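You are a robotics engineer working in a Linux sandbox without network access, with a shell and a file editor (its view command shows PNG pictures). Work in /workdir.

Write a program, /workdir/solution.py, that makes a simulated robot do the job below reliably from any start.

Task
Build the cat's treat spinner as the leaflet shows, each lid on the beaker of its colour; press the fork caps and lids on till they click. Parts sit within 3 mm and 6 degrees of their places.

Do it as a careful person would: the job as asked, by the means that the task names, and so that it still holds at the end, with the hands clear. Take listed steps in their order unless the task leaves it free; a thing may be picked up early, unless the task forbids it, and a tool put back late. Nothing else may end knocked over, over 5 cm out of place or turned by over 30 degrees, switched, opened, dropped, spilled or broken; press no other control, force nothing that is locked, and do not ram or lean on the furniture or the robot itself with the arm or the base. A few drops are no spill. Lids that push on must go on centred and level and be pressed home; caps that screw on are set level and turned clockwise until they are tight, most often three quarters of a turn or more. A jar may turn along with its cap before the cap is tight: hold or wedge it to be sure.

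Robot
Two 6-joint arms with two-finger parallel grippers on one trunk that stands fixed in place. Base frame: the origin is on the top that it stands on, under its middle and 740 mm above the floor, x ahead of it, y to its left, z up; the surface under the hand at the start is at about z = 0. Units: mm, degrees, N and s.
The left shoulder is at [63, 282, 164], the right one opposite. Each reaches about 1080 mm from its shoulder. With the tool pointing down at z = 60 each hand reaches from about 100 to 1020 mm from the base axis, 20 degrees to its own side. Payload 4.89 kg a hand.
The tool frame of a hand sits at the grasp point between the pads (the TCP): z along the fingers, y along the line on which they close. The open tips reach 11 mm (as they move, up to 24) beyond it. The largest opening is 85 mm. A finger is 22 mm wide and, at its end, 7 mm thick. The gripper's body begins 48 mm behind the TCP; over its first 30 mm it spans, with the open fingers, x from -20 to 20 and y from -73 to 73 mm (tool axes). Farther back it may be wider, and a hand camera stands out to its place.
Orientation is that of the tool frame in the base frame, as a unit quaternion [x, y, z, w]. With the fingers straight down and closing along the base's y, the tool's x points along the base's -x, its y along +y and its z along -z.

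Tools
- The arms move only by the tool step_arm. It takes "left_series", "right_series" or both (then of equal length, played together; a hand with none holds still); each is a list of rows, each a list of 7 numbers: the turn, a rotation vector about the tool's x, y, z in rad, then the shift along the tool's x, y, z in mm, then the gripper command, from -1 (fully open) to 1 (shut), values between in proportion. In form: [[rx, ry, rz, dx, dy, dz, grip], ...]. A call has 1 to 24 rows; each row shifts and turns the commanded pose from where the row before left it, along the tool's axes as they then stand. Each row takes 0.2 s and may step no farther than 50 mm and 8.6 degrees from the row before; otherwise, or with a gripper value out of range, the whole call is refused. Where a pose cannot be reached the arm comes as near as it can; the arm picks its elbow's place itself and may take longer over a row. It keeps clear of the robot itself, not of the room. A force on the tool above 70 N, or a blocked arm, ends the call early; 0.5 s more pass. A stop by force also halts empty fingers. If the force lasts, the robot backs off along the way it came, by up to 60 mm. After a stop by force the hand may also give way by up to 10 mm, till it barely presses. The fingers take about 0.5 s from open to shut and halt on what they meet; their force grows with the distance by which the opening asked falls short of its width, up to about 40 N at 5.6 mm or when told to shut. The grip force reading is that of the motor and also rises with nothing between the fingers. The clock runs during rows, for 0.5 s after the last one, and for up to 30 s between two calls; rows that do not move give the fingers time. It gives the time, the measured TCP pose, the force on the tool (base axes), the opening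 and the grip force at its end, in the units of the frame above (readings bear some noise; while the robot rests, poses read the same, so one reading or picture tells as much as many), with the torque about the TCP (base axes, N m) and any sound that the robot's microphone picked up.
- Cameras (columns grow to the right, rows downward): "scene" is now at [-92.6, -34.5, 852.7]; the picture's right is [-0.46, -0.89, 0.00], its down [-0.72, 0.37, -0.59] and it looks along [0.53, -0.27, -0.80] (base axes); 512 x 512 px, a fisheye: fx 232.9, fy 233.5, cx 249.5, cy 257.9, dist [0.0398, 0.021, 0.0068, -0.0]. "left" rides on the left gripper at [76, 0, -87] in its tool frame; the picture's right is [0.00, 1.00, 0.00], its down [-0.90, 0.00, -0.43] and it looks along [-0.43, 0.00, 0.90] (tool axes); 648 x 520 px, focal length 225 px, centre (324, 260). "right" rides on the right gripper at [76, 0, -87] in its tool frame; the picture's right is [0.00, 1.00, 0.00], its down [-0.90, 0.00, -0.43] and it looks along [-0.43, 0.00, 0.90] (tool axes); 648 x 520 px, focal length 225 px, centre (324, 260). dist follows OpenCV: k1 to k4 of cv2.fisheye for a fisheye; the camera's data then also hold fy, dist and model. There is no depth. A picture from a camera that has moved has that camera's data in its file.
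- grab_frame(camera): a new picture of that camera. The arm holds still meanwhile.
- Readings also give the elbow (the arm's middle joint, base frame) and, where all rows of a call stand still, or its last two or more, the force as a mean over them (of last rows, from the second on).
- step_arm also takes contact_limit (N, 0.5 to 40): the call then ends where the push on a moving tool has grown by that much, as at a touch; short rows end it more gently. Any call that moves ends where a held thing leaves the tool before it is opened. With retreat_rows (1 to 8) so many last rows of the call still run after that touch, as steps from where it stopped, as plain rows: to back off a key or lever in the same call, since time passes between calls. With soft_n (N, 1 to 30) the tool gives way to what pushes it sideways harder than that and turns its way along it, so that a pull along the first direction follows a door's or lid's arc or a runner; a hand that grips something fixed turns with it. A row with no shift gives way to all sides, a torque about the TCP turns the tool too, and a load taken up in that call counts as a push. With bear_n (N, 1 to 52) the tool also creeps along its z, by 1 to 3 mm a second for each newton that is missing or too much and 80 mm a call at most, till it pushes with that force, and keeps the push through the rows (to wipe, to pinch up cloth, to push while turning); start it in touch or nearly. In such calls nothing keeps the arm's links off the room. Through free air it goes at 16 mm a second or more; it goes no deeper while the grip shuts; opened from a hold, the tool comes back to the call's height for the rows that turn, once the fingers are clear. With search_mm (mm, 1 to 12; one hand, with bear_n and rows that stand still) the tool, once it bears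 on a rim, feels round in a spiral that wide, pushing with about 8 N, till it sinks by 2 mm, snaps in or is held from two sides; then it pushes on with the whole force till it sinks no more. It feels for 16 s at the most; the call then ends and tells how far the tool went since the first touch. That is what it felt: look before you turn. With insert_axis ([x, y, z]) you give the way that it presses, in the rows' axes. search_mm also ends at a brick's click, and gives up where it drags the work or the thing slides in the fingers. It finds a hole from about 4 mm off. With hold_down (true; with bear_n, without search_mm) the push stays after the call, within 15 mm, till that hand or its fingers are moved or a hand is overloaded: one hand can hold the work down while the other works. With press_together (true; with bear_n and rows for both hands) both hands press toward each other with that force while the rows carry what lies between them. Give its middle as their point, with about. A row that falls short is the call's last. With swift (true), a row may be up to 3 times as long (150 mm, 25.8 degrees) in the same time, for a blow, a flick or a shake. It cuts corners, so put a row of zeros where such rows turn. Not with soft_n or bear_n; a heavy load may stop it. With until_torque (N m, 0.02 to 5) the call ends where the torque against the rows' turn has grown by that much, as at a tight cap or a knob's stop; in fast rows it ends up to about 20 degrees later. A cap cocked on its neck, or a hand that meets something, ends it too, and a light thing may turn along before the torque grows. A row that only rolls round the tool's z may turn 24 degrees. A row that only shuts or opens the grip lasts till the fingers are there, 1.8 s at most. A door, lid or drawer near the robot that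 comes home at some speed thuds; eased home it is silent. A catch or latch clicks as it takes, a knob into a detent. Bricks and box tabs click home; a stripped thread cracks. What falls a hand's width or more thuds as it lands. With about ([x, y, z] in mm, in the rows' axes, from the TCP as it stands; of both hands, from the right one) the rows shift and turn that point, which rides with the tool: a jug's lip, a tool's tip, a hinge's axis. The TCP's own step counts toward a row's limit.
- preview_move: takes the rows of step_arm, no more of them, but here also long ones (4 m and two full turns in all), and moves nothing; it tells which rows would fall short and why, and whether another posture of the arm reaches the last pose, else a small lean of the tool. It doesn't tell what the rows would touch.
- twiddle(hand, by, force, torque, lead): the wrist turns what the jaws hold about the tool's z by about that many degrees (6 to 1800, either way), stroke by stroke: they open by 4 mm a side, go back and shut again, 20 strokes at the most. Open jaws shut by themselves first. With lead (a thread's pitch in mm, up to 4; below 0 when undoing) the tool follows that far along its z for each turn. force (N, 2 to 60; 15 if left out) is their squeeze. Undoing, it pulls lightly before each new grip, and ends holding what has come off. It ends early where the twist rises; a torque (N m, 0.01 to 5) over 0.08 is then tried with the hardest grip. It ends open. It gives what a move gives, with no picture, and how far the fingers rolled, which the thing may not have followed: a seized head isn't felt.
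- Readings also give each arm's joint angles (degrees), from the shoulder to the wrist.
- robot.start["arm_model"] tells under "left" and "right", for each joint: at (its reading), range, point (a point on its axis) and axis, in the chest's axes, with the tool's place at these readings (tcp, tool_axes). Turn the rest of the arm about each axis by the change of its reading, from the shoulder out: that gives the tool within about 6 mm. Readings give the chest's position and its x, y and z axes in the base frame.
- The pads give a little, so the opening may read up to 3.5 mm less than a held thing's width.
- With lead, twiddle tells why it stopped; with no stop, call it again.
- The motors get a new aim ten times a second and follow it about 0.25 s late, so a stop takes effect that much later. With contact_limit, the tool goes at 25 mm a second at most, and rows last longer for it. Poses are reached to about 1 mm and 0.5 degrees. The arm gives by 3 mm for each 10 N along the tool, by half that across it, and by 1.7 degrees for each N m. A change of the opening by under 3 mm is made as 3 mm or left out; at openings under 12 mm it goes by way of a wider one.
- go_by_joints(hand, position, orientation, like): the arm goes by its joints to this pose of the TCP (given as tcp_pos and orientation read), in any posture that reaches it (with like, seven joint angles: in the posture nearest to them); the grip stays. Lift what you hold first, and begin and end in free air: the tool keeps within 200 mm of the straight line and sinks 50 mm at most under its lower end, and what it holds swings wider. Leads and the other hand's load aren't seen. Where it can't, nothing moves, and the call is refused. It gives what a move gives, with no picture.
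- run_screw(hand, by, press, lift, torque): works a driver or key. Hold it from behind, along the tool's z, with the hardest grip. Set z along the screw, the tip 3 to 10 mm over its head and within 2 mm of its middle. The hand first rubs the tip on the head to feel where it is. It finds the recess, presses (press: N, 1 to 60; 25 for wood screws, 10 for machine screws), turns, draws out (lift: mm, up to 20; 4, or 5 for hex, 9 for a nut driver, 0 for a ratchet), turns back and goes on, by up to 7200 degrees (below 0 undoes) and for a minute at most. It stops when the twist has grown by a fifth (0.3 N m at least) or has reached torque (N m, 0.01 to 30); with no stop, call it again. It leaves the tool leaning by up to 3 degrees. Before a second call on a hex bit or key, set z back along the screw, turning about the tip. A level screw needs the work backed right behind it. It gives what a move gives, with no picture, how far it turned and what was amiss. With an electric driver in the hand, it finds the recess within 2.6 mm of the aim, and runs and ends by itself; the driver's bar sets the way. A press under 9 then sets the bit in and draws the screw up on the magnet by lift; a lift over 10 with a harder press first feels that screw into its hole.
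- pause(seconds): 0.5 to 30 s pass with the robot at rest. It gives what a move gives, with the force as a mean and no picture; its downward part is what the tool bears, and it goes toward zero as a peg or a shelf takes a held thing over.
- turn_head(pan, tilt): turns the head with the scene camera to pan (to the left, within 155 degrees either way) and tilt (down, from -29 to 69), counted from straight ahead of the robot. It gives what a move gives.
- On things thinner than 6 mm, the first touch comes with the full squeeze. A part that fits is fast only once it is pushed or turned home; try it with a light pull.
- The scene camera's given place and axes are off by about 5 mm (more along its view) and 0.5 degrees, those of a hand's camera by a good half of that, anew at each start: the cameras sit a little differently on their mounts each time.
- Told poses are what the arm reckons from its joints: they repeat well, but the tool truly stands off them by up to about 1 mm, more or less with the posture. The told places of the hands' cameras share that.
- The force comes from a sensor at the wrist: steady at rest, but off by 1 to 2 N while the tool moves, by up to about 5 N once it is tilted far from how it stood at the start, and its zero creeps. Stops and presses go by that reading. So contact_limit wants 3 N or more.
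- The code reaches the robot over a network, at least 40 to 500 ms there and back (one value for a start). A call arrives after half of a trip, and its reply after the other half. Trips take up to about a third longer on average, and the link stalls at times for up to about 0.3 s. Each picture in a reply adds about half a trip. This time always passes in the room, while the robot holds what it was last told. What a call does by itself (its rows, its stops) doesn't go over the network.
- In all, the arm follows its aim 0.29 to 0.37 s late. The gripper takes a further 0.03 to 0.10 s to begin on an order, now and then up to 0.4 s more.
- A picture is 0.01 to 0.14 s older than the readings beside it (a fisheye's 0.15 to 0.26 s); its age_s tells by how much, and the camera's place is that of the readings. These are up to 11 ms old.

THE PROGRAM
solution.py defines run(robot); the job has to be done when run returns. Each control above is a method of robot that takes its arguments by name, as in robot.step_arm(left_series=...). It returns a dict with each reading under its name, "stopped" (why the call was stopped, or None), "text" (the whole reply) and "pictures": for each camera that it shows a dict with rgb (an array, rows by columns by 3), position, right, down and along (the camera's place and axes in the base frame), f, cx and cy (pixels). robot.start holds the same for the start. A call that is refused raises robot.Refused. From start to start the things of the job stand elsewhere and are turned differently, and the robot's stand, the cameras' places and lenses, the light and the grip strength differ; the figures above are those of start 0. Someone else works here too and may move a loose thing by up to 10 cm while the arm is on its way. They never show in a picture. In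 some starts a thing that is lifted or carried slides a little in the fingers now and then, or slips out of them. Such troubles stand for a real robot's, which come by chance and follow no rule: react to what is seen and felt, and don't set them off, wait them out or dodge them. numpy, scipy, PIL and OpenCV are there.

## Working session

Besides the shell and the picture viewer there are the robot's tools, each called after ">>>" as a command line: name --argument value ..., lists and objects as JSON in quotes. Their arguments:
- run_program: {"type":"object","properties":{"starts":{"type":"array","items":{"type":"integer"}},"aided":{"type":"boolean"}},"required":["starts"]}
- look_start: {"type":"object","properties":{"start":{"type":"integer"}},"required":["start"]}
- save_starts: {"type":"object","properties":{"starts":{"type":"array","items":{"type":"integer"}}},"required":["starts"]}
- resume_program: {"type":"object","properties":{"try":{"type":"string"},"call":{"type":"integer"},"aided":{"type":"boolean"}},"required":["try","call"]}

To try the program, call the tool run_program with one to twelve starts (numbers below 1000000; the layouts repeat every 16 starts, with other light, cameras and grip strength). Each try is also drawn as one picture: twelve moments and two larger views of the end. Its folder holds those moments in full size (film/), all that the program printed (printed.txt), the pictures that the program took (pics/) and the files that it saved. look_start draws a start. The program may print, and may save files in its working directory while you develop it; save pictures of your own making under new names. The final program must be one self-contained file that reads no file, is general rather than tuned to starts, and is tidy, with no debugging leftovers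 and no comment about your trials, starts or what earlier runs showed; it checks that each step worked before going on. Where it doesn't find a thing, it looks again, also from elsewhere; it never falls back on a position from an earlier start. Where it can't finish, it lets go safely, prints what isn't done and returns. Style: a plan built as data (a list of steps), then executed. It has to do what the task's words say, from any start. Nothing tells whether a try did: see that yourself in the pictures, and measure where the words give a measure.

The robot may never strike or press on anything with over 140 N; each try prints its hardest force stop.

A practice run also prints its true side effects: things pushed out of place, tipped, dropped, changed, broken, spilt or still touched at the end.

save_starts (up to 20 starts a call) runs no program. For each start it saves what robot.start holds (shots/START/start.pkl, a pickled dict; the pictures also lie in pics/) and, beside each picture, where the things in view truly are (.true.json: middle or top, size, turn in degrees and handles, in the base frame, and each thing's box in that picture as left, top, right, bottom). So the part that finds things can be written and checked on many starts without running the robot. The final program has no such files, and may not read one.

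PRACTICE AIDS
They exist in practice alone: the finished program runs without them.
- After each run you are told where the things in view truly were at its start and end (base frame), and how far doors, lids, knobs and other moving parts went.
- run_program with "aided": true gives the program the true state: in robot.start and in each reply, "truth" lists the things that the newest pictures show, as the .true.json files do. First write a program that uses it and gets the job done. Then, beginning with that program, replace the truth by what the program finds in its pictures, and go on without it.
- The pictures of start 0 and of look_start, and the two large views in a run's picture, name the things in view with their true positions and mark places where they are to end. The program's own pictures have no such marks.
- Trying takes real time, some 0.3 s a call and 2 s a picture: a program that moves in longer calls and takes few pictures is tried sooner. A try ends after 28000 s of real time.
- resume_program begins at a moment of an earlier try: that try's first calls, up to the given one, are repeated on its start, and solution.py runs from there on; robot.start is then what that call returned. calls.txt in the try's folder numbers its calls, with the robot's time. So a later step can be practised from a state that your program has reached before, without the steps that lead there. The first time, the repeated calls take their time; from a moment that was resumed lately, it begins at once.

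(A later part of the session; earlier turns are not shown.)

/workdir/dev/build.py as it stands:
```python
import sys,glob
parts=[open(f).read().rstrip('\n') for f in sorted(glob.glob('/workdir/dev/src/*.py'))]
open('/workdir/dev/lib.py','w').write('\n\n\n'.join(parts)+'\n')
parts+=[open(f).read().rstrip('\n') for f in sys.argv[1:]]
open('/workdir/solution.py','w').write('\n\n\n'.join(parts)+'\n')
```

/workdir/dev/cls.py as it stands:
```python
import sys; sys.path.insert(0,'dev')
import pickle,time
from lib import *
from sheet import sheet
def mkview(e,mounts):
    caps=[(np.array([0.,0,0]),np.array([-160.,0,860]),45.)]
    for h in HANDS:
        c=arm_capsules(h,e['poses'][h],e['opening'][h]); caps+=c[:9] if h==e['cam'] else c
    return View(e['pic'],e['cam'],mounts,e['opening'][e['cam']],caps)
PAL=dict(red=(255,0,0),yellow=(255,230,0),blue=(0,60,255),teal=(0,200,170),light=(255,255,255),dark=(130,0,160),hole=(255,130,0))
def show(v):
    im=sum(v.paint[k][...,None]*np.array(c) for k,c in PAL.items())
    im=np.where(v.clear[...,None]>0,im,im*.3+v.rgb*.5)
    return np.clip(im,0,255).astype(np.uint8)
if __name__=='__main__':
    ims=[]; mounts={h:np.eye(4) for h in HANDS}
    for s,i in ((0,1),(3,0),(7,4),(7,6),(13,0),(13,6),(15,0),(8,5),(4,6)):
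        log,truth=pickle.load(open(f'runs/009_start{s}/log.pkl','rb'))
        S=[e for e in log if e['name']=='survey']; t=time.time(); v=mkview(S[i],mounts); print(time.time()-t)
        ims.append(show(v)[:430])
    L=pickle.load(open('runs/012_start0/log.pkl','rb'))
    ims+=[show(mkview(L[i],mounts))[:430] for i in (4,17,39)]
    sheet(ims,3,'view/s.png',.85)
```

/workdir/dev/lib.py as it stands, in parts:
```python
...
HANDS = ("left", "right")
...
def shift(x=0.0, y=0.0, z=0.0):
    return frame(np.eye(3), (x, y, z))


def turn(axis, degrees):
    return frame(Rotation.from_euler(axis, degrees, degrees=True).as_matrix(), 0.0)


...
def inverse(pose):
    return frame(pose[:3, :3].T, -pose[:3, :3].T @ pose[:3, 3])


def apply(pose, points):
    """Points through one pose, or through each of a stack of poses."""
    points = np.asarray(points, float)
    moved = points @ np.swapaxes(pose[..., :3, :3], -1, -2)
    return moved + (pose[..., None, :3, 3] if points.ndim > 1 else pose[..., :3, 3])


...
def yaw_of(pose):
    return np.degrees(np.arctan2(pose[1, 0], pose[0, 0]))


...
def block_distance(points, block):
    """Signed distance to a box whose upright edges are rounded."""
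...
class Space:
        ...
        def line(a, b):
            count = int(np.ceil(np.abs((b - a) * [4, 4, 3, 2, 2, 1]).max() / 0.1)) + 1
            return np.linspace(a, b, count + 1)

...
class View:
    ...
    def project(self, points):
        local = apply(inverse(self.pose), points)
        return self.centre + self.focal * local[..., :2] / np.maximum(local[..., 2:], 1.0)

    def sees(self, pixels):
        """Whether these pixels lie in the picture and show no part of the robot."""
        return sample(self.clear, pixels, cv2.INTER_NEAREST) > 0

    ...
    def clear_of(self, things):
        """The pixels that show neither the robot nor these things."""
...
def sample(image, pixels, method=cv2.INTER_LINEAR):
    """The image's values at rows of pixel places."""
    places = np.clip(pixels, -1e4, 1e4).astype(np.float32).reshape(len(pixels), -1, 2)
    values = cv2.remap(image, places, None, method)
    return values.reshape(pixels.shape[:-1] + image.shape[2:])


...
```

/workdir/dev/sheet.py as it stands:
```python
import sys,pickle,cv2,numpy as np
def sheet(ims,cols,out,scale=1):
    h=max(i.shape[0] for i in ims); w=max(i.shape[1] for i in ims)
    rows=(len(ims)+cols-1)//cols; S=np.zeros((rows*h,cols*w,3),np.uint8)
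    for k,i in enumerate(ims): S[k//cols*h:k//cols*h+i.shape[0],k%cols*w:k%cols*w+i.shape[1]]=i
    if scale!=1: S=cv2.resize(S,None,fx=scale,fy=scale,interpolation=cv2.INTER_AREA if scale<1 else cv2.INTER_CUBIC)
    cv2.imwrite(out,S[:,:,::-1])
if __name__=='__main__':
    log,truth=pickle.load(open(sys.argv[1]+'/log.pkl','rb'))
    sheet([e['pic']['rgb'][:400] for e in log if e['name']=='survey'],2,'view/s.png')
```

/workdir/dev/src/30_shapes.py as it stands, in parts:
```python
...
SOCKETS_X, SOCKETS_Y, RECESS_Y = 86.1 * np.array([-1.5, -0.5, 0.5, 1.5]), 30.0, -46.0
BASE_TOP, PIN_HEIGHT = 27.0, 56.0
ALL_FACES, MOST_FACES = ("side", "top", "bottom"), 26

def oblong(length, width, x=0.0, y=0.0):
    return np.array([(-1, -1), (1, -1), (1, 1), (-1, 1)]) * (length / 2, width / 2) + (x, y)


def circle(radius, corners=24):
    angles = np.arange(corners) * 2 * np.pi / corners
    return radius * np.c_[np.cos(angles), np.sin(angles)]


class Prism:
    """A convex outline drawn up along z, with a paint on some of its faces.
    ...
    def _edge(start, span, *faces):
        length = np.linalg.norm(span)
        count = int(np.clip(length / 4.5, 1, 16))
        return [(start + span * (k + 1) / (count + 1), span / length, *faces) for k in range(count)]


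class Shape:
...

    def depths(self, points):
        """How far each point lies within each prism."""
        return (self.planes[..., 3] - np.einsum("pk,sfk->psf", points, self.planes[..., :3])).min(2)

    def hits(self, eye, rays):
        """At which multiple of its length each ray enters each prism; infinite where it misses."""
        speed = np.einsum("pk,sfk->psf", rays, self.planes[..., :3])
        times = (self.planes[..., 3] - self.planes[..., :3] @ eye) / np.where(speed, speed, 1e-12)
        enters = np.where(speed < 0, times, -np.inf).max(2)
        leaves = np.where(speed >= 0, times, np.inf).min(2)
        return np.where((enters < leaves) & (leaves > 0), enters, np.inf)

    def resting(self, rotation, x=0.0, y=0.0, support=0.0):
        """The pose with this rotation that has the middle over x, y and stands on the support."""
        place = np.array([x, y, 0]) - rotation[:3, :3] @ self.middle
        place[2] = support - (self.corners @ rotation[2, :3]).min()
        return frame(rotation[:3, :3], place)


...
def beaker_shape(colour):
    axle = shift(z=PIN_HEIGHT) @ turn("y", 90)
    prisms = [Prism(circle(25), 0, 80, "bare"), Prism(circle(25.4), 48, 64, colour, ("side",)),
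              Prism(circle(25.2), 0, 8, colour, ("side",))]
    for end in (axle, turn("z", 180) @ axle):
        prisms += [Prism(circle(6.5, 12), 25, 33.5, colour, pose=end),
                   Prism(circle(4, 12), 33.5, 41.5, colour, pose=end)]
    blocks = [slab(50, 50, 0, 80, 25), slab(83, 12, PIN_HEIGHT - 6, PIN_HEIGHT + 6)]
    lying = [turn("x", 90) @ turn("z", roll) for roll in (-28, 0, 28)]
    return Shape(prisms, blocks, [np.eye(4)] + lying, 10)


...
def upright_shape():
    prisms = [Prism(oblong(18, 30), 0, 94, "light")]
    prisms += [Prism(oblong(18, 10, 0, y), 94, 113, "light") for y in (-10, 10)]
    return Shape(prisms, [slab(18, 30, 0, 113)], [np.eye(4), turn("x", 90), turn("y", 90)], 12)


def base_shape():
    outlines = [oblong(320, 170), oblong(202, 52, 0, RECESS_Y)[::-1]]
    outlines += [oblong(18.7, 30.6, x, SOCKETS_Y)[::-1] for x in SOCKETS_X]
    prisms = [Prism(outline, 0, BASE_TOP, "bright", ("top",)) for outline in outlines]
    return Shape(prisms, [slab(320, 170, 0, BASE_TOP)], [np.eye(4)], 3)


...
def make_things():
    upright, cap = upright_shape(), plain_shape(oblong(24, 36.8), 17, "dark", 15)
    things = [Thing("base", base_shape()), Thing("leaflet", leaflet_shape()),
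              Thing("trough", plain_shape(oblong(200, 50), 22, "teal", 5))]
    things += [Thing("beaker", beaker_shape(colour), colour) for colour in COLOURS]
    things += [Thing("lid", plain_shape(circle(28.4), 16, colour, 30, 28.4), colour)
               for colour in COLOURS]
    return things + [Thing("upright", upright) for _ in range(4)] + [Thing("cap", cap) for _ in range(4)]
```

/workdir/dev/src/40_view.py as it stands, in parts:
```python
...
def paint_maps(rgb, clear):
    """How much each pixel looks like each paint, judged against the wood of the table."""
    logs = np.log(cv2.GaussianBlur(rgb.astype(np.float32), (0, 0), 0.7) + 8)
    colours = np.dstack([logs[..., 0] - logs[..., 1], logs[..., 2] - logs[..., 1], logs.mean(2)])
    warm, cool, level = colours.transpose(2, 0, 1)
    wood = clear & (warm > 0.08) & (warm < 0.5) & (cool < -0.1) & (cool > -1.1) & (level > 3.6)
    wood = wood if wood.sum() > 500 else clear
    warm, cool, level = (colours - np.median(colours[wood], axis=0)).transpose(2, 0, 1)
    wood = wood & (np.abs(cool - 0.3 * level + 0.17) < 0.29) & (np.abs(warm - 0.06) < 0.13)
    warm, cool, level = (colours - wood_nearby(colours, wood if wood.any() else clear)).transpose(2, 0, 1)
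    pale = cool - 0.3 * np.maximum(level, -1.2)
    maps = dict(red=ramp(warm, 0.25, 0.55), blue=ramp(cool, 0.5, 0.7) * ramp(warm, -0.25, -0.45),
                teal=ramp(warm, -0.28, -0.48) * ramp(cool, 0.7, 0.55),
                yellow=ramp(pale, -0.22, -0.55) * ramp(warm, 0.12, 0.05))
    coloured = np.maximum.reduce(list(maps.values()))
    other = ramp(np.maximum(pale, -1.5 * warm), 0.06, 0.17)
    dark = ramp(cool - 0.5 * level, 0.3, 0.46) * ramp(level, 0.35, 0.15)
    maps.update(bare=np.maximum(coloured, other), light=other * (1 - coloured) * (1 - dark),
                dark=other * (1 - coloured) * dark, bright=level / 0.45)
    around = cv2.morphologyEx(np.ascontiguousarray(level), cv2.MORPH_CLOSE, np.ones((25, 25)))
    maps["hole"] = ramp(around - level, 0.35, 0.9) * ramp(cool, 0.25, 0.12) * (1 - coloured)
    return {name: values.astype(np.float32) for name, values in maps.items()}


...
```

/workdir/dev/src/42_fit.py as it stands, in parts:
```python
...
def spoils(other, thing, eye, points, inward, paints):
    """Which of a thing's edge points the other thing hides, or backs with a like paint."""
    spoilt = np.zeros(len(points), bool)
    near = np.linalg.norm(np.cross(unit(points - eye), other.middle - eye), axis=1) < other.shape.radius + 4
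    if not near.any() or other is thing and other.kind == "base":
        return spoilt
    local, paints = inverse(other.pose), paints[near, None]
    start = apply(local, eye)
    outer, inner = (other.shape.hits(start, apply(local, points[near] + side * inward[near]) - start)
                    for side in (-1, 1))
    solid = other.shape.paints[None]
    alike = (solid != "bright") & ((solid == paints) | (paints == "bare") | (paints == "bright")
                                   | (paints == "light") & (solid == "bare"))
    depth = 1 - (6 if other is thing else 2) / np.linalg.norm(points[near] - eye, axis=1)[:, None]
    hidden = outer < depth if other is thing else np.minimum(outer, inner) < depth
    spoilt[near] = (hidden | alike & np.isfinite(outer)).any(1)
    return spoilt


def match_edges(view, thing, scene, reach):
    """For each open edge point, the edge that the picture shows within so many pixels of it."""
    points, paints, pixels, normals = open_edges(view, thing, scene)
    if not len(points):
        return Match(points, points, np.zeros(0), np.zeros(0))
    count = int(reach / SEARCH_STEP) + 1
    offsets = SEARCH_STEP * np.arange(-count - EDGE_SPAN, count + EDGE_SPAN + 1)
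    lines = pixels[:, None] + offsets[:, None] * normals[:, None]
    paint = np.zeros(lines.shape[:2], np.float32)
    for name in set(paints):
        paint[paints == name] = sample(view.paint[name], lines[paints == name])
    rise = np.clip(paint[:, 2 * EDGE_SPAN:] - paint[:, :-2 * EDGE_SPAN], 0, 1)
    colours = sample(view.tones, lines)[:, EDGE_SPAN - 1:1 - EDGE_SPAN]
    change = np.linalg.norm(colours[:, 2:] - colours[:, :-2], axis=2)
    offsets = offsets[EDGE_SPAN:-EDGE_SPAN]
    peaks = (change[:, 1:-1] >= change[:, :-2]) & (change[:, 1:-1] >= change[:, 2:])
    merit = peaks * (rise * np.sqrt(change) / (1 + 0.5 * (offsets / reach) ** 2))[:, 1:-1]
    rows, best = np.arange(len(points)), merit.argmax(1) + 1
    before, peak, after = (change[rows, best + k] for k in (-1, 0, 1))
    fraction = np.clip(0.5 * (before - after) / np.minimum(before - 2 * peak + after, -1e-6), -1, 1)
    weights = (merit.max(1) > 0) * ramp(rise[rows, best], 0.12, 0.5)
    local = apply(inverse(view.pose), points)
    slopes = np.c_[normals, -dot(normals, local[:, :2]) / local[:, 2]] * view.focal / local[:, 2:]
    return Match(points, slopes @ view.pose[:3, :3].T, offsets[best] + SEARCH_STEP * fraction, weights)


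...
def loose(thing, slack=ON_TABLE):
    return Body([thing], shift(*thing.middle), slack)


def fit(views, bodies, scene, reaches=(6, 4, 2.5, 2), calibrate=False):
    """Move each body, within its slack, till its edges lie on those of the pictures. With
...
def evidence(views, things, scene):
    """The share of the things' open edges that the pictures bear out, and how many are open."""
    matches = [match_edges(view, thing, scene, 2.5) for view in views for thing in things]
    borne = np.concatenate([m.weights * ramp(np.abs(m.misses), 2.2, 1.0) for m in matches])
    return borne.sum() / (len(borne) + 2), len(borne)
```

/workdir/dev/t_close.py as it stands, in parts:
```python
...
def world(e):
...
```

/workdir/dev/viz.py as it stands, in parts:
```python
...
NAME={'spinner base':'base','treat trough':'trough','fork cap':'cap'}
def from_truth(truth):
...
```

View /workdir/view/s.png

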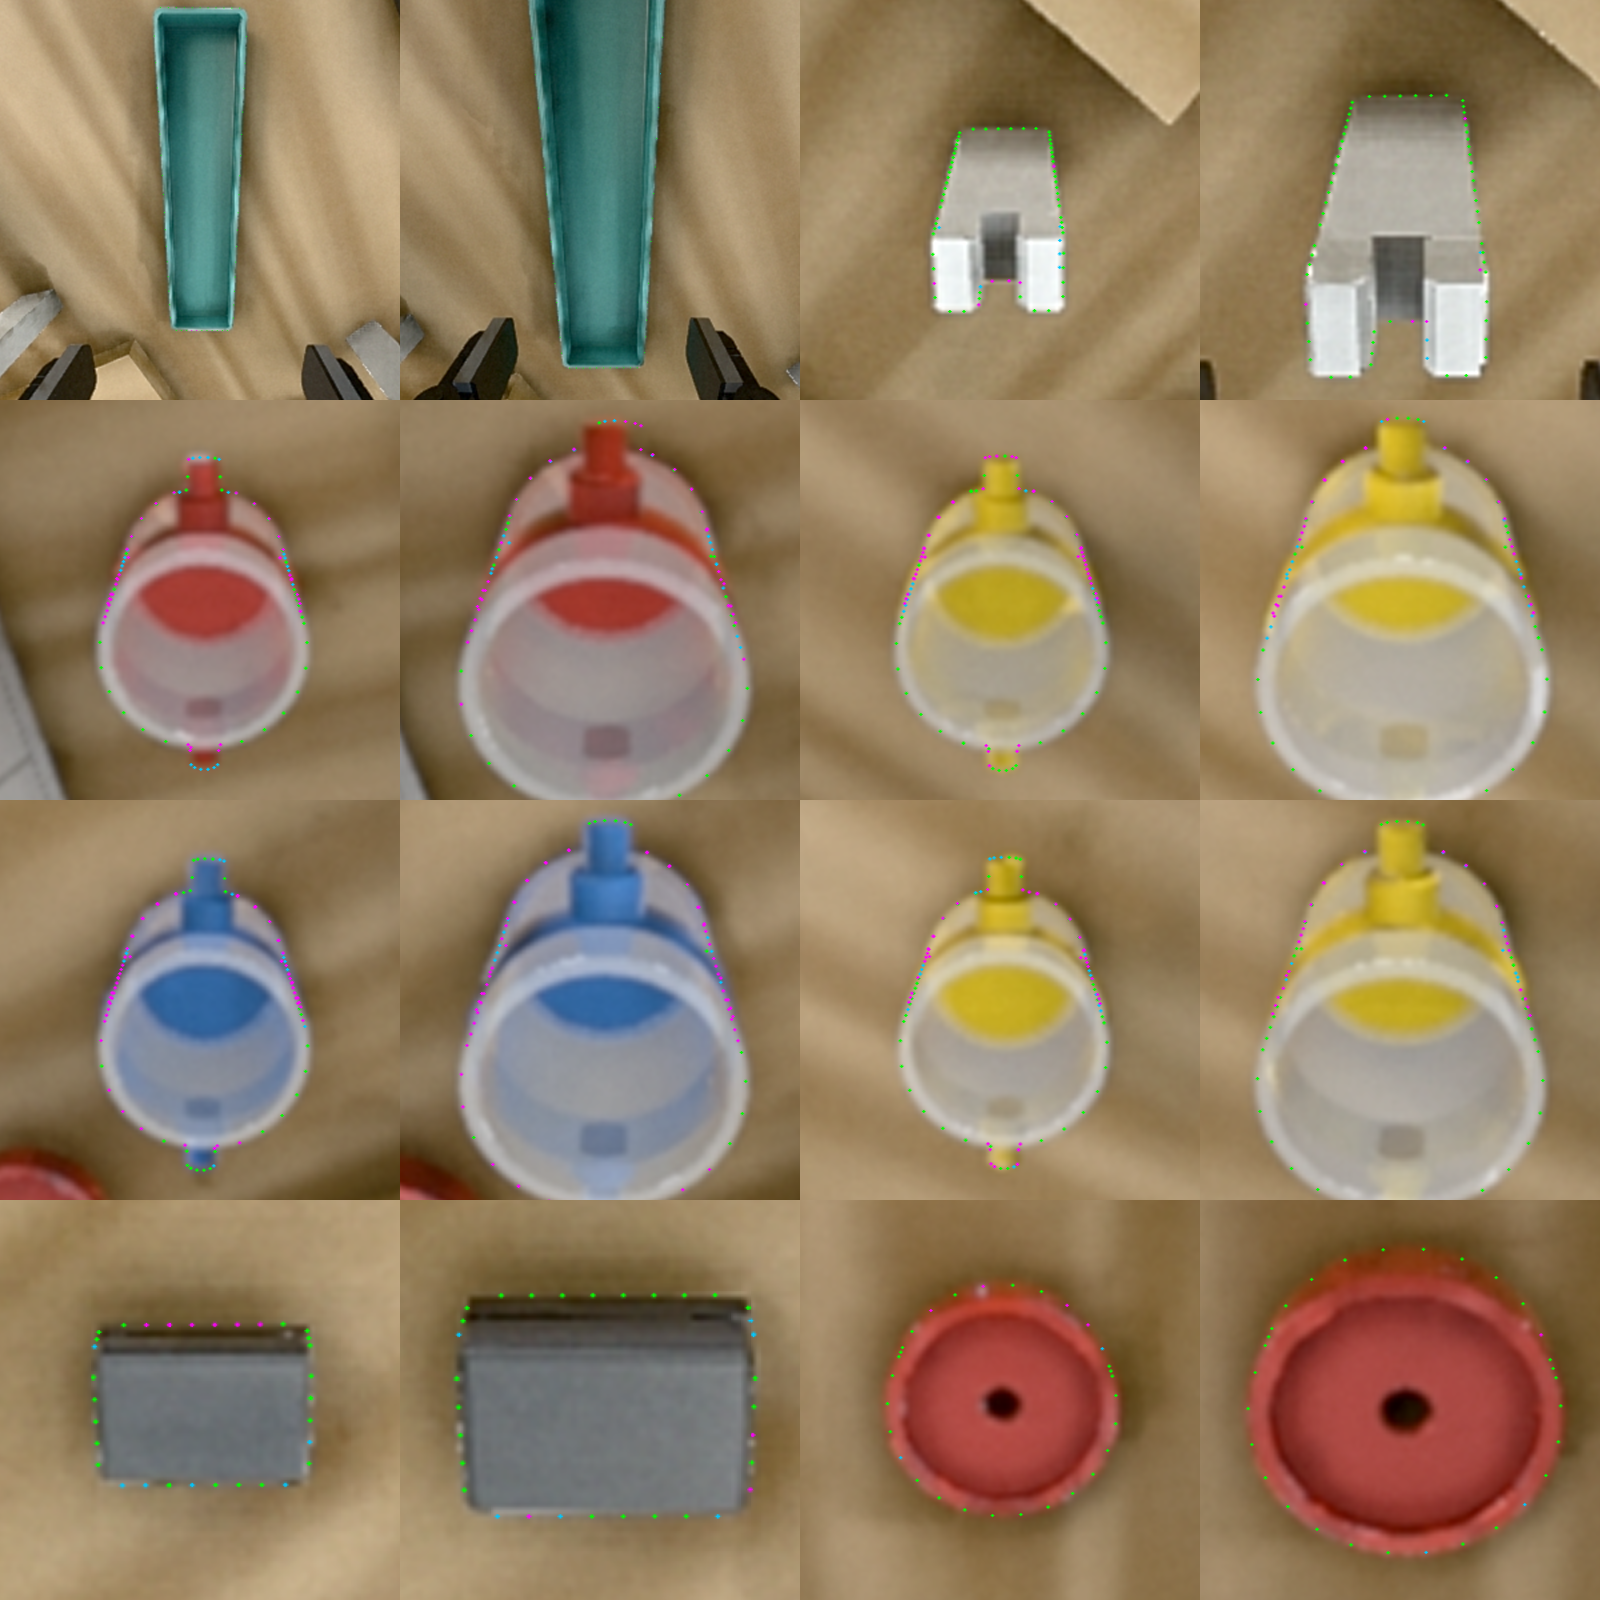

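```bash
cd /workdir && python3 - <<'E'
s=open('dev/src/30_shapes.py').read()
s=s.replace('''    prisms = [Prism(circle(25), 0, 80, "bare"), Prism(circle(25.4), 48, 64, colour, ("side",)),
              Prism(circle(25.2), 0, 8, colour, ("side",))]
''','''    prisms = [Prism(circle(25), 0, 79, "bare", ("side", "bottom")),
              Prism(circle(25, 32), 79, 80, "white", ("top",)),
              Prism(circle(22, 32)[::-1], 79, 80, "white", ("top",)),
              Prism(circle(25.6), 48, 64, colour, ("side",))]
''').replace('"bottom"), 26','"bottom"), 34').replace('circle(28.4)','circle(28.4, 32)')
s=s.replace("count = int(np.clip(length / 4.5, 1, 16))","count = int(np.clip(length / 3 if length < 40 else length / 12, 1, 16))")
open('dev/src/30_shapes.py','w').write(s)
s=open('dev/src/40_view.py').read()
s=s.replace('''    around = cv2''','''    tint = np.dstack([warm + 0.17, 0 * warm, cool - 0.32])
    maps["white"] = (level + tint.min(2) - tint.mean(2)) / 0.3
    around = cv2''')
open('dev/src/40_view.py','w').write(s)
s=open('dev/src/42_fit.py').read()
s=s.replace('''    alike = (solid != "bright") & ((solid == paints) | (paints == "bare") | (paints == "bright")
                                   | (paints == "light") & (solid == "bare"))
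''','''    alike = (solid != "bright") & ((solid == paints) | (paints == "bare") | (paints == "bright")
                                   | (paints == "light") & (solid == "bare"))
''')
open('dev/src/42_fit.py','w').write(s)
E
cat > dev/t_shape.py <<'E'
from viz import *
from t_close import L,world,mounts
import collections
G=collections.defaultdict(list)
def collect(V,T,S,tag):
    for t in T:
        E=t.shape.edges[:,0]; idx=np.concatenate([[i]*len(p.edges) for i,p in enumerate(t.shape.prisms)])
        for v in V:
            m=match_edges(v,t,S,2.5)
            if not len(m.points): continue
            loc=apply(inverse(t.pose),m.points); j=np.linalg.norm(loc[:,None]-E[None],axis=2).argmin(1)
            for k,mi,w,sl in zip(j,m.misses,m.weights,m.slopes):
                p=t.shape.prisms[idx[k]]; e=t.shape.edges[k]; z=e[0,2]
                ty='v' if abs(e[1,2])>.99 else ('top' if z>p.corners[:,2].mean() else 'bot')
                if t.kind in('cap','trough','upright','base','leaflet') and ty!='v': ty+='x' if abs(e[1,0])>.9 else 'y'
                if t.kind=='beaker' and idx[k]>3: ty='along' if abs(e[1,0])>.99 else 'end'
                i=idx[k]
                if t.kind=='beaker' and i>5: i-=2
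                if t.kind=='base' and i>2: i=2
                if t.kind=='upright' and i>1: i=1; ty+='in' if abs(e[0,1])<6 else ''
                G[t.kind,i,ty,tag].append((mi/np.linalg.norm(sl),w))
for e in L:
    if e['name'].startswith('pre'):
        v=mkview(e,mounts); W=world(e); t=W[e['name'][4:]]; S=list(W.values()); fit([v],[loose(t)],S); collect([v],[t],S,'near')
for s in (0,2,4,5,6,8):
    log,truth=pickle.load(open(f'runs/009_start{s}/log.pkl','rb'))
    mo={h:np.eye(4) for h in HANDS}; V=[mkview(e,mo) for e in log if e['cam']!='scene']
    T=from_truth(truth); fit(V,[loose(t) for t in T],T,calibrate=True); collect(V,T,T,'far')
for k in sorted({k[:3] for k in G}):
    out=[]
    for tag in ('near','far'):
        a=np.array(G.get(k+(tag,),[(0,0)])); ok=a[:,1]>.4
        out.append('%5d ok %.2f med %5.2f mad %.2f'%(len(a),ok.mean(),np.median(a[ok,0]),np.median(abs(a[ok,0]-np.median(a[ok,0])))) if ok.any() else ' '*31)
    print(str(k[0]).ljust(8),k[1],k[2].ljust(7),' | '.join(out))
E
python3 dev/build.py && python3 dev/t_shape.py && python3 dev/t_close.py | grep 'b '
```

```text
base     0 topx                                    |  2901 ok 1.00 med -0.11 mad 0.38
base     0 topy                                    |  2343 ok 0.98 med -0.10 mad 0.38
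base     1 topx                                    |  2998 ok 0.96 med -0.09 mad 0.42
base     1 topy                                    |   742 ok 1.00 med -0.20 mad 0.38
base     2 topx                                    |  4412 ok 1.00 med -0.25 mad 0.40
base     2 topy                                    |  7372 ok 1.00 med -0.30 mad 0.41
beaker   0 bot       131 ok 0.60 med  0.22 mad 0.49 |  4198 ok 0.77 med  1.10 mad 1.09
beaker   0 v          96 ok 0.61 med -0.60 mad 0.35 |  1796 ok 0.86 med -0.13 mad 0.72
beaker   1 top       256 ok 0.98 med -0.14 mad 0.18 |  4750 ok 0.85 med -0.27 mad 0.52
beaker   3 bot       128 ok 0.51 med  0.26 mad 0.21 |  3283 ok 0.85 med  0.15 mad 0.48
beaker   3 v                                       |  1392 ok 0.14 med  0.41 mad 0.67
beaker   4 along      32 ok 1.00 med -0.09 mad 0.15 |   700 ok 0.87 med -0.10 mad 0.53
beaker   4 end        40 ok 0.68 med  0.64 mad 0.12 |  1060 ok 0.76 med  0.57 mad 0.63
beaker   5 along      40 ok 0.97 med  0.07 mad 0.17 |  1031 ok 0.88 med  0.15 mad 0.60
beaker   5 end        96 ok 0.74 med  0.62 mad 0.45 |  1877 ok 0.76 med  0.60 mad 0.64
cap      0 botx                                    |  1918 ok 0.85 med  0.27 mad 0.43
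cap      0 boty       96 ok 0.62 med  0.14 mad 0.08 |  3004 ok 0.87 med  0.21 mad 0.54
cap      0 topx      128 ok 0.98 med  0.07 mad 0.23 |  1907 ok 0.83 med  0.49 mad 0.49
cap      0 topy       96 ok 1.00 med  0.19 mad 0.17 |  2829 ok 0.90 med  0.31 mad 0.54
cap      0 v          80 ok 0.82 med  0.42 mad 0.30 |  2398 ok 0.91 med  0.36 mad 0.51
leaflet  0 botx                                    |  2082 ok 0.83 med  0.07 mad 0.70
leaflet  0 boty                                    |   582 ok 0.74 med -0.84 mad 0.90
leaflet  0 topy                                    |   190 ok 0.18 med  1.57 mad 0.96
leaflet  1 boty                                    |   159 ok 0.76 med  0.14 mad 0.58
leaflet  1 topx                                    |     7 ok 0.86 med  0.84 mad 0.11
leaflet  1 topy                                    |    43 ok 0.67 med -2.92 mad 0.92
leaflet  1 v                                       |   103 ok 0.88 med -0.37 mad 0.56
lid      0 bot        25 ok 0.92 med -0.08 mad 0.14 |  2844 ok 0.95 med  0.16 mad 0.53
lid      0 top        39 ok 1.00 med -0.04 mad 0.22 |  2883 ok 0.97 med  0.18 mad 0.76
lid      0 v          20 ok 0.95 med -0.19 mad 0.09 |  1804 ok 0.95 med  0.10 mad 0.76
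trough   0 botx                                    |   978 ok 0.98 med  0.72 mad 0.78
trough   0 boty                                    |   262 ok 0.98 med  0.32 mad 0.58
trough   0 topx       64 ok 1.00 med  0.03 mad 0.11 |  1051 ok 0.99 med  0.47 mad 0.99
trough   0 topy       12 ok 1.00 med  0.01 mad 0.10 |   243 ok 0.98 med  1.18 mad 1.01
trough   0 v                                       |   881 ok 0.96 med  0.99 mad 0.78
upright  0 botx                                    |  1619 ok 0.82 med  0.06 mad 0.61
upright  0 boty       80 ok 0.93 med  0.00 mad 0.13 |  2788 ok 0.81 med  0.09 mad 0.52
upright  0 topx       44 ok 0.89 med -0.82 mad 0.20 |   624 ok 0.84 med -1.10 mad 0.69
upright  0 topy       32 ok 0.38 med  0.11 mad 0.32 |   646 ok 0.70 med -1.32 mad 0.77
upright  0 v         112 ok 0.99 med  0.01 mad 0.12 |  3354 ok 0.93 med -0.00 mad 0.39
upright  1 boty                                    |   201 ok 0.82 med -1.37 mad 0.64
upright  1 topx       96 ok 0.89 med  0.06 mad 0.12 |  1258 ok 0.76 med  0.12 mad 0.42
upright  1 topxin      6 ok 0.83 med -0.60 mad 0.02 |   133 ok 0.46 med  0.52 mad 0.37
upright  1 topy       48 ok 0.94 med -0.00 mad 0.07 |  1019 ok 0.84 med -0.14 mad 0.29
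upright  1 v         144 ok 0.92 med -0.10 mad 0.19 |  2552 ok 0.83 med -0.01 mad 0.41
upright  1 vin        36 ok 0.86 med -0.40 mad 0.12 |   551 ok 0.72 med -0.18 mad 0.49
pre rb [-1.02  0.1 ] -0.1 (np.float64(0.6794711548491431), 115) [0.22 0.24 0.67]
pre rb [-1.31  0.12] -0.1 (np.float64(0.7409413877061193), 110) [0.18 0.2  0.64]
pre yb [-0.27 -0.1 ] 0.3 (np.float64(0.5745251719065728), 115) [0.21 0.23 0.59]
pre yb [-0.33 -0.32] 0.5 (np.float64(0.6469040579588412), 110) [0.18 0.19 0.57]
pre bb [-1.01  0.63] -1.0 (np.float64(0.516642777770394), 114) [0.23 0.27 0.6 ]
pre bb [-1.06  0.82] -1.3 (np.float64(0.5316602456106612), 110) [0.19 0.21 0.64]
pre yb [-0.89 -0.15] -0.1 (np.float64(0.5786990246932334), 115) [0.24 0.24 0.7 ]
pre yb [-0.69 -0.05] 0.0 (np.float64(0.7206849055945356), 110) [0.18 0.18 0.52]
```

```bash
cd /workdir && python3 - <<'E'
s=open('dev/src/42_fit.py').read()
a=s.index('    outer, inner = (other'); b=s.index('def match_edges')
s=s[:a]+'''    outer, inner = (other.shape.hits(start, apply(local, points[near] + side * inward[near]) - start)
                    for side in (-1, 0 if other is thing else 1))
    solid = other.shape.paints[None]
    alike = ((solid == paints) | (paints == "bare") | (paints == "bright")
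             | (paints == "light") & (solid == "bare")) & (solid != "bright") & (solid != "white")
    nearest = inner if other is thing else np.minimum(outer, inner)
    hidden = nearest < 1 - 2 / np.linalg.norm(points[near] - eye, axis=1, keepdims=True)
    spoilt[near] = (hidden | alike & np.isfinite(outer)).any(1)
    return spoilt


'''+s[b:]
open('dev/src/42_fit.py','w').write(s)
s=open('dev/src/30_shapes.py').read()
s=s.replace("Prism(circle(6.5, 12), 25, 33.5,","Prism(circle(6.5, 12), 25, 33,").replace("Prism(circle(4, 12), 33.5, 41.5,","Prism(circle(4, 12), 33, 41,")
s=s.replace("0, 94,","0, 95,").replace('Prism(oblong(18, 10, 0, y), 94, 113, "light") for y in (-10, 10)','Prism(oblong(18, 10.4, 0, y), 95, 113, "light") for y in (-9.8, 9.8)')
s=s.replace("oblong(18.7, 30.6,","oblong(18.5, 30.4,")
s=s.replace('''    def depths(self, points):
        """How far each point lies within each prism."""
        return (self.planes[..., 3] - np.einsum("pk,sfk->psf", points, self.planes[..., :3])).min(2)
''','''    def probes(self, count=56):
        """Points within the shape, which show its paints, and points round it, which do not: a
        list of (paint, points, weight)."""
        rng = np.random.default_rng(0)
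        solids = [p for p in self.prisms if p.paint != "white"]
        sizes = np.array([np.ptp(p.corners, axis=0).sum() for p in solids])
        groups = []
        for prism, share in zip(solids, sizes / sizes.sum()):
            mix = rng.dirichlet(np.full(len(prism.corners), 2 / len(prism.corners)), int(share * count) + 1)
            groups.append((prism.paint, mix @ prism.corners, share))
        points = rng.uniform(self.corners.min(0) - 12, self.corners.max(0) + 12, (2000, 3))
        gap = np.min([block_distance(points, block) for block in self.blocks], axis=0)
        return groups + [(solids[0].paint, points[(gap > 4) & (gap < 12)][:count], -1.0)]
''')
open('dev/src/30_shapes.py','w').write(s)
E
cat > dev/src/44_find.py <<'E'
# ---------------------------------------------------------------- searching the pictures

CELL, LAYER, LAYERS = 4.0, 8.0, 17
Guess = namedtuple("Guess", "score pose")


class Votes:
    """How far the views agree that a paint fills each cell of a grid over part of the table."""

    def __init__(self, views, low, high):
        self.views, self.low = views, np.array([low[0], low[1], 3.0])
        axes = [np.arange(low[k], high[k], CELL) for k in (0, 1)] + [3 + LAYER * np.arange(LAYERS)]
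        cells = np.stack(np.meshgrid(*axes, indexing="ij"), -1).transpose(2, 0, 1, 3)
        self.size = cells.shape[:3]
        self.pixels = [view.project(cells.reshape(-1, self.size[2], 3)).astype(np.float32)
                       for view in views]

    def grids(self, paints, hiding):
        """A grid for each paint, from the pixels that none of the hiding things covers."""
        sums = {paint: np.zeros(self.pixels[0].shape[:2], np.float32) for paint in paints}
        counts = 0.4
        for view, pixels in zip(self.views, self.pixels):
            clear = view.clear_of(hiding).astype(np.float32)
            counts = counts + cv2.remap(clear, pixels, None, cv2.INTER_NEAREST)
            for paint in paints:
                sums[paint] += cv2.remap(view.paint[paint] * clear, pixels, None, cv2.INTER_LINEAR)
        return {paint: (total / counts).reshape(self.size) for paint, total in sums.items()}

    def guesses(self, probes, poses, hiding, count):
        """The best places for a thing that stands in one of these poses, shifted over the table."""
        pad = int(max(np.abs(apply(np.array(poses), p)[..., :2]).max() for _, p, _ in probes) / CELL) + 2
        grids = {paint: np.pad(grid, ((0, 0), (pad, pad), (pad, pad)))
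                 for paint, grid in self.grids({paint for paint, _, _ in probes}, hiding).items()}
        _, rows, columns = self.size
        best, which = np.zeros((rows, columns), np.float32), np.zeros((rows, columns), int)
        for index, pose in enumerate(poses):
            score = np.zeros_like(best)
            for paint, points, weight in probes:
                cells = np.round((apply(pose, points) - (0, 0, 3)) / (CELL, CELL, LAYER)).astype(int)
                cells = cells[(cells[:, 2] >= 0) & (cells[:, 2] < LAYERS)] + (pad, pad, 0)
                total = np.zeros_like(best)
                for i, j, k in cells:
                    total += grids[paint][k, i:i + rows, j:j + columns]
                score += total * np.float32(weight / max(len(cells), 1))
            which[score > best] = index
            best = np.maximum(best, score)
        peaks = np.argwhere((best == cv2.dilate(best, np.ones((9, 9)))) & (best > 0.12))
        peaks = sorted(map(tuple, peaks), key=lambda peak: -best[peak])[:count]
        return [Guess(best[peak], shift(*(self.low[:2] + CELL * np.array(peak))) @ poses[which[peak]])
                for peak in peaks]


def socket_probes():
    within = np.array([(x + dx, SOCKETS_Y + dy, BASE_TOP) for x in SOCKETS_X
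                       for dx in (-3, 3) for dy in (-8, 0, 8)])
    round_them = np.array([(x + dx, SOCKETS_Y + dy, BASE_TOP) for x in SOCKETS_X
                           for dx, dy in ((-20, -8), (-20, 8), (20, -8), (20, 8), (0, -26), (0, 26))])
    return [("hole", within, 1.0), ("hole", round_them, -1.0)]
E
cat > dev/t_find.py <<'E'
from viz import *
def err(t,P,truth):
    C=[x for x in truth if NAME.get(x['name'],x['name'])==t.name]
    if not C: return (-1,-1)
    m=apply(P,t.shape.middle); c=min(C,key=lambda x:np.linalg.norm(m-x['centre']))
    per=360 if t.kind in('base','leaflet') else 180
    return int(np.linalg.norm(m-c['centre'])),0 if t.kind=='lid' else int((yaw_of(P)-c['yaw']+per/2)%per-per/2)
for s in map(int,sys.argv[1:]):
    log,truth=pickle.load(open(f'runs/009_start{s}/log.pkl','rb'))
    mounts={h:np.eye(4) for h in HANDS}; V=[mkview(e,mounts) for e in log if e['name']=='survey']
    t0=time.time(); vo=Votes(V,(-140,-760),(800,680)); T=make_things(); known=[]; done=set()
    for t in T:
        if t.name in done: continue
        done.add(t.name); same=[x for x in T if x.name==t.name]; G=[]
        pr=socket_probes() if t.kind=='base' else t.shape.probes()
        for ri,r in enumerate(t.shape.rests):
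            poses=[t.shape.resting(turn('z',y)@r) for y in np.arange(0,360 if (t.kind in('base','leaflet') or ri>0 and t.kind in('beaker','upright')) else 180,t.shape.yaw_step)]
            for g in vo.guesses(pr,poses,[k for k in known if k.kind!='base'],len(same)+2):
                t.pose=g.pose; fit(V,[loose(t)],known+[t],(7,4,2.5)); ev=evidence(V,[t],known+[t]); G.append((ev[0],g.score,ri,ev[1],t.pose))
        G.sort(key=lambda g:-g[0]); 
        print(t.name.ljust(13),' | '.join('%.2f %.2f r%d %s'%(g[0],g[1],g[2],err(t,g[4],truth)) for g in G[:len(same)+2]))
        for x in same:
            x.pose=G[0][4]; known.append(x); G=[g for g in G if np.linalg.norm(apply(g[4],x.shape.middle)-x.middle)>20] or G
        if t.kind=='base': fit(V,[loose(t)],known,calibrate=True)
    print('start',s,time.time()-t0)
E
python3 dev/build.py && python3 dev/t_find.py 0 1 7
```

```text
base          0.75 0.92 r0 (3, 0) | 0.54 0.92 r0 (62, -179) | 0.38 0.70 r0 (103, -179)
leaflet       0.07 0.47 r0 (95, -17) | 0.04 0.47 r0 (84, 152) | 0.03 0.50 r0 (125, 141)
trough        0.87 0.62 r0 (3, 0) | 0.35 0.31 r2 (124, 41) | 0.33 0.45 r1 (15, -7)
red beaker    0.29 0.35 r0 (130, -27) | 0.24 0.43 r3 (143, 83) | 0.22 0.50 r1 (120, 0)
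yellow beaker 0.22 0.36 r1 (381, -64) | 0.22 0.50 r1 (302, 75) | 0.21 0.32 r2 (385, -27)
blue beaker   0.19 0.46 r1 (134, -39) | 0.19 0.18 r2 (27, -76) | 0.17 0.21 r1 (26, -73)
red lid       0.12 0.26 r2 (118, 0) | 0.09 0.21 r0 (126, 0) | 0.08 0.26 r1 (120, 0)
yellow lid    0.84 0.50 r0 (3, 0) | 0.51 0.42 r1 (26, 0) | 0.43 0.45 r1 (685, 0)
blue lid      0.13 0.31 r0 (141, 0) | 0.10 0.13 r1 (398, 0) | 0.09 0.38 r2 (138, 0)
upright       0.88 0.53 r0 (3, 0) | 0.83 0.49 r0 (2, 0) | 0.80 0.50 r0 (2, 0) | 0.74 0.55 r0 (3, 0) | 0.37 0.47 r2 (357, 13) | 0.34 0.46 r1 (420, 45)
cap           0.87 0.67 r0 (2, 0) | 0.85 0.71 r0 (3, 0) | 0.75 0.63 r0 (2, 1) | 0.68 0.59 r2 (5, -11) | 0.61 0.60 r2 (4, -36) | 0.57 0.55 r2 (4, -8)
start 0 14.85700511932373
base          0.67 0.87 r0 (0, 0) | 0.47 0.84 r0 (60, -179) | 0.40 0.69 r0 (105, -179)
leaflet       0.19 0.44 r0 (-1, -1) | 0.09 0.44 r0 (-1, -1) | 0.05 0.45 r0 (-1, -1)
trough        0.83 0.56 r0 (3, 0) | 0.28 0.53 r1 (21, 0) | 0.24 0.30 r2 (118, -69)
red beaker    0.77 0.23 r0 (3, 0) | 0.25 0.49 r1 (84, 64) | 0.22 0.43 r2 (83, 59)
yellow beaker 0.28 0.32 r0 (611, -17) | 0.26 0.52 r1 (361, 87) | 0.24 0.43 r3 (372, 84)
blue beaker   0.68 0.21 r0 (2, 0) | 0.24 0.45 r1 (144, 71) | 0.22 0.39 r2 (144, 66)
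red lid       0.94 0.58 r0 (3, 0) | 0.39 0.49 r1 (25, 0) | 0.38 0.41 r2 (26, 0)
yellow lid    0.82 0.55 r0 (3, 0) | 0.39 0.40 r1 (22, 0) | 0.36 0.47 r2 (578, 0)
blue lid      0.90 0.56 r0 (3, 0) | 0.42 0.48 r2 (26, 0) | 0.41 0.51 r1 (26, 0)
upright       0.91 0.54 r0 (3, 0) | 0.87 0.50 r0 (4, 0) | 0.73 0.62 r1 (3, 0) | 0.49 0.48 r1 (57, -6) | 0.46 0.54 r1 (8, -40) | 0.44 0.51 r2 (13, 55)
cap           0.93 0.72 r0 (4, 0) | 0.91 0.69 r0 (3, 0) | 0.88 0.64 r0 (3, 0) | 0.84 0.55 r0 (4, 0) | 0.79 0.67 r2 (5, -40) | 0.71 0.56 r2 (7, 85)
start 1 15.82613205909729
base          0.64 0.91 r0 (3, 0) | 0.56 0.91 r0 (62, 179) | 0.39 0.68 r0 (107, 179)
leaflet       0.10 0.47 r0 (-1, -1) | 0.08 0.47 r0 (-1, -1) | 0.06 0.47 r0 (-1, -1)
trough        0.88 0.63 r0 (2, 0) | 0.23 0.46 r1 (14, -10) | 0.21 0.21 r0 (103, -89)
red beaker    0.24 0.31 r0 (129, -69) | 0.20 0.48 r1 (138, 51) | 0.19 0.16 r3 (16, 59)
yellow beaker 0.23 0.46 r3 (144, 41) | 0.23 0.22 r0 (453, 88) | 0.22 0.18 r3 (23, -85)
blue beaker   0.22 0.19 r1 (27, -68) | 0.22 0.17 r2 (27, -69) | 0.21 0.19 r3 (27, -70)
red lid       0.85 0.33 r0 (2, 0) | 0.23 0.42 r1 (25, 0) | 0.19 0.43 r2 (26, 0)
yellow lid    0.18 0.25 r1 (808, 0) | 0.17 0.26 r2 (808, 0) | 0.17 0.26 r0 (1092, 0)
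blue lid      0.96 0.55 r0 (2, 0) | 0.41 0.44 r1 (29, 0) | 0.25 0.46 r2 (29, 0)
upright       0.77 0.56 r1 (314, -70) | 0.59 0.49 r0 (2, 0) | 0.41 0.50 r0 (2, -63) | 0.40 0.45 r2 (386, 77) | 0.35 0.46 r0 (2, 77) | 0.34 0.49 r0 (355, 8)
cap           0.88 0.74 r0 (2, 0) | 0.77 0.72 r0 (2, 0) | 0.76 0.68 r0 (3, 0) | 0.67 0.67 r0 (2, 0) | 0.66 0.67 r2 (3, -22) | 0.63 0.64 r2 (3, 51)
start 7 16.454998016357422
```

```bash
cd /workdir && cat > dev/t_tab.py <<'E'
from viz import *
ims=[]
for s in (0,1,2,3,4,5,6,7,8,9,13,15):
    log,truth=pickle.load(open(f'runs/009_start{s}/log.pkl','rb'))
    mounts={h:np.eye(4) for h in HANDS}; V=[mkview(e,mounts) for e in log if e['cam']!='scene']
    xs,ys=np.arange(900,-300,-4.),np.arange(800,-1000,-4.)
    P=np.dstack(np.meshgrid(xs,ys,indexing='ij')+(np.zeros((len(xs),len(ys))),))
    S=[]
    for v in V:
        u=v.project(P.reshape(-1,3)).reshape(P.shape[:2]+(2,)); S.append(np.where(v.sees(u)[...,None],sample(v.tones,u),np.nan))
    import warnings; warnings.simplefilter('ignore')
    im=np.nan_to_num(np.nanmedian(S,0)).astype(np.uint8).copy()
    for x in (0,800): cv2.line(im,(0,(900-x)//4),(450,(900-x)//4),(255,0,0))
    for y in (600,-700): cv2.line(im,((800-y)//4,0),((800-y)//4,300),(255,0,0))
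    cv2.putText(im,str(s),(5,290),0,.7,(255,255,0),2); ims.append(im)
sheet(ims,3,'view/s.png',1.15)
E
python3 dev/t_tab.py
```

```text
(no output)
```

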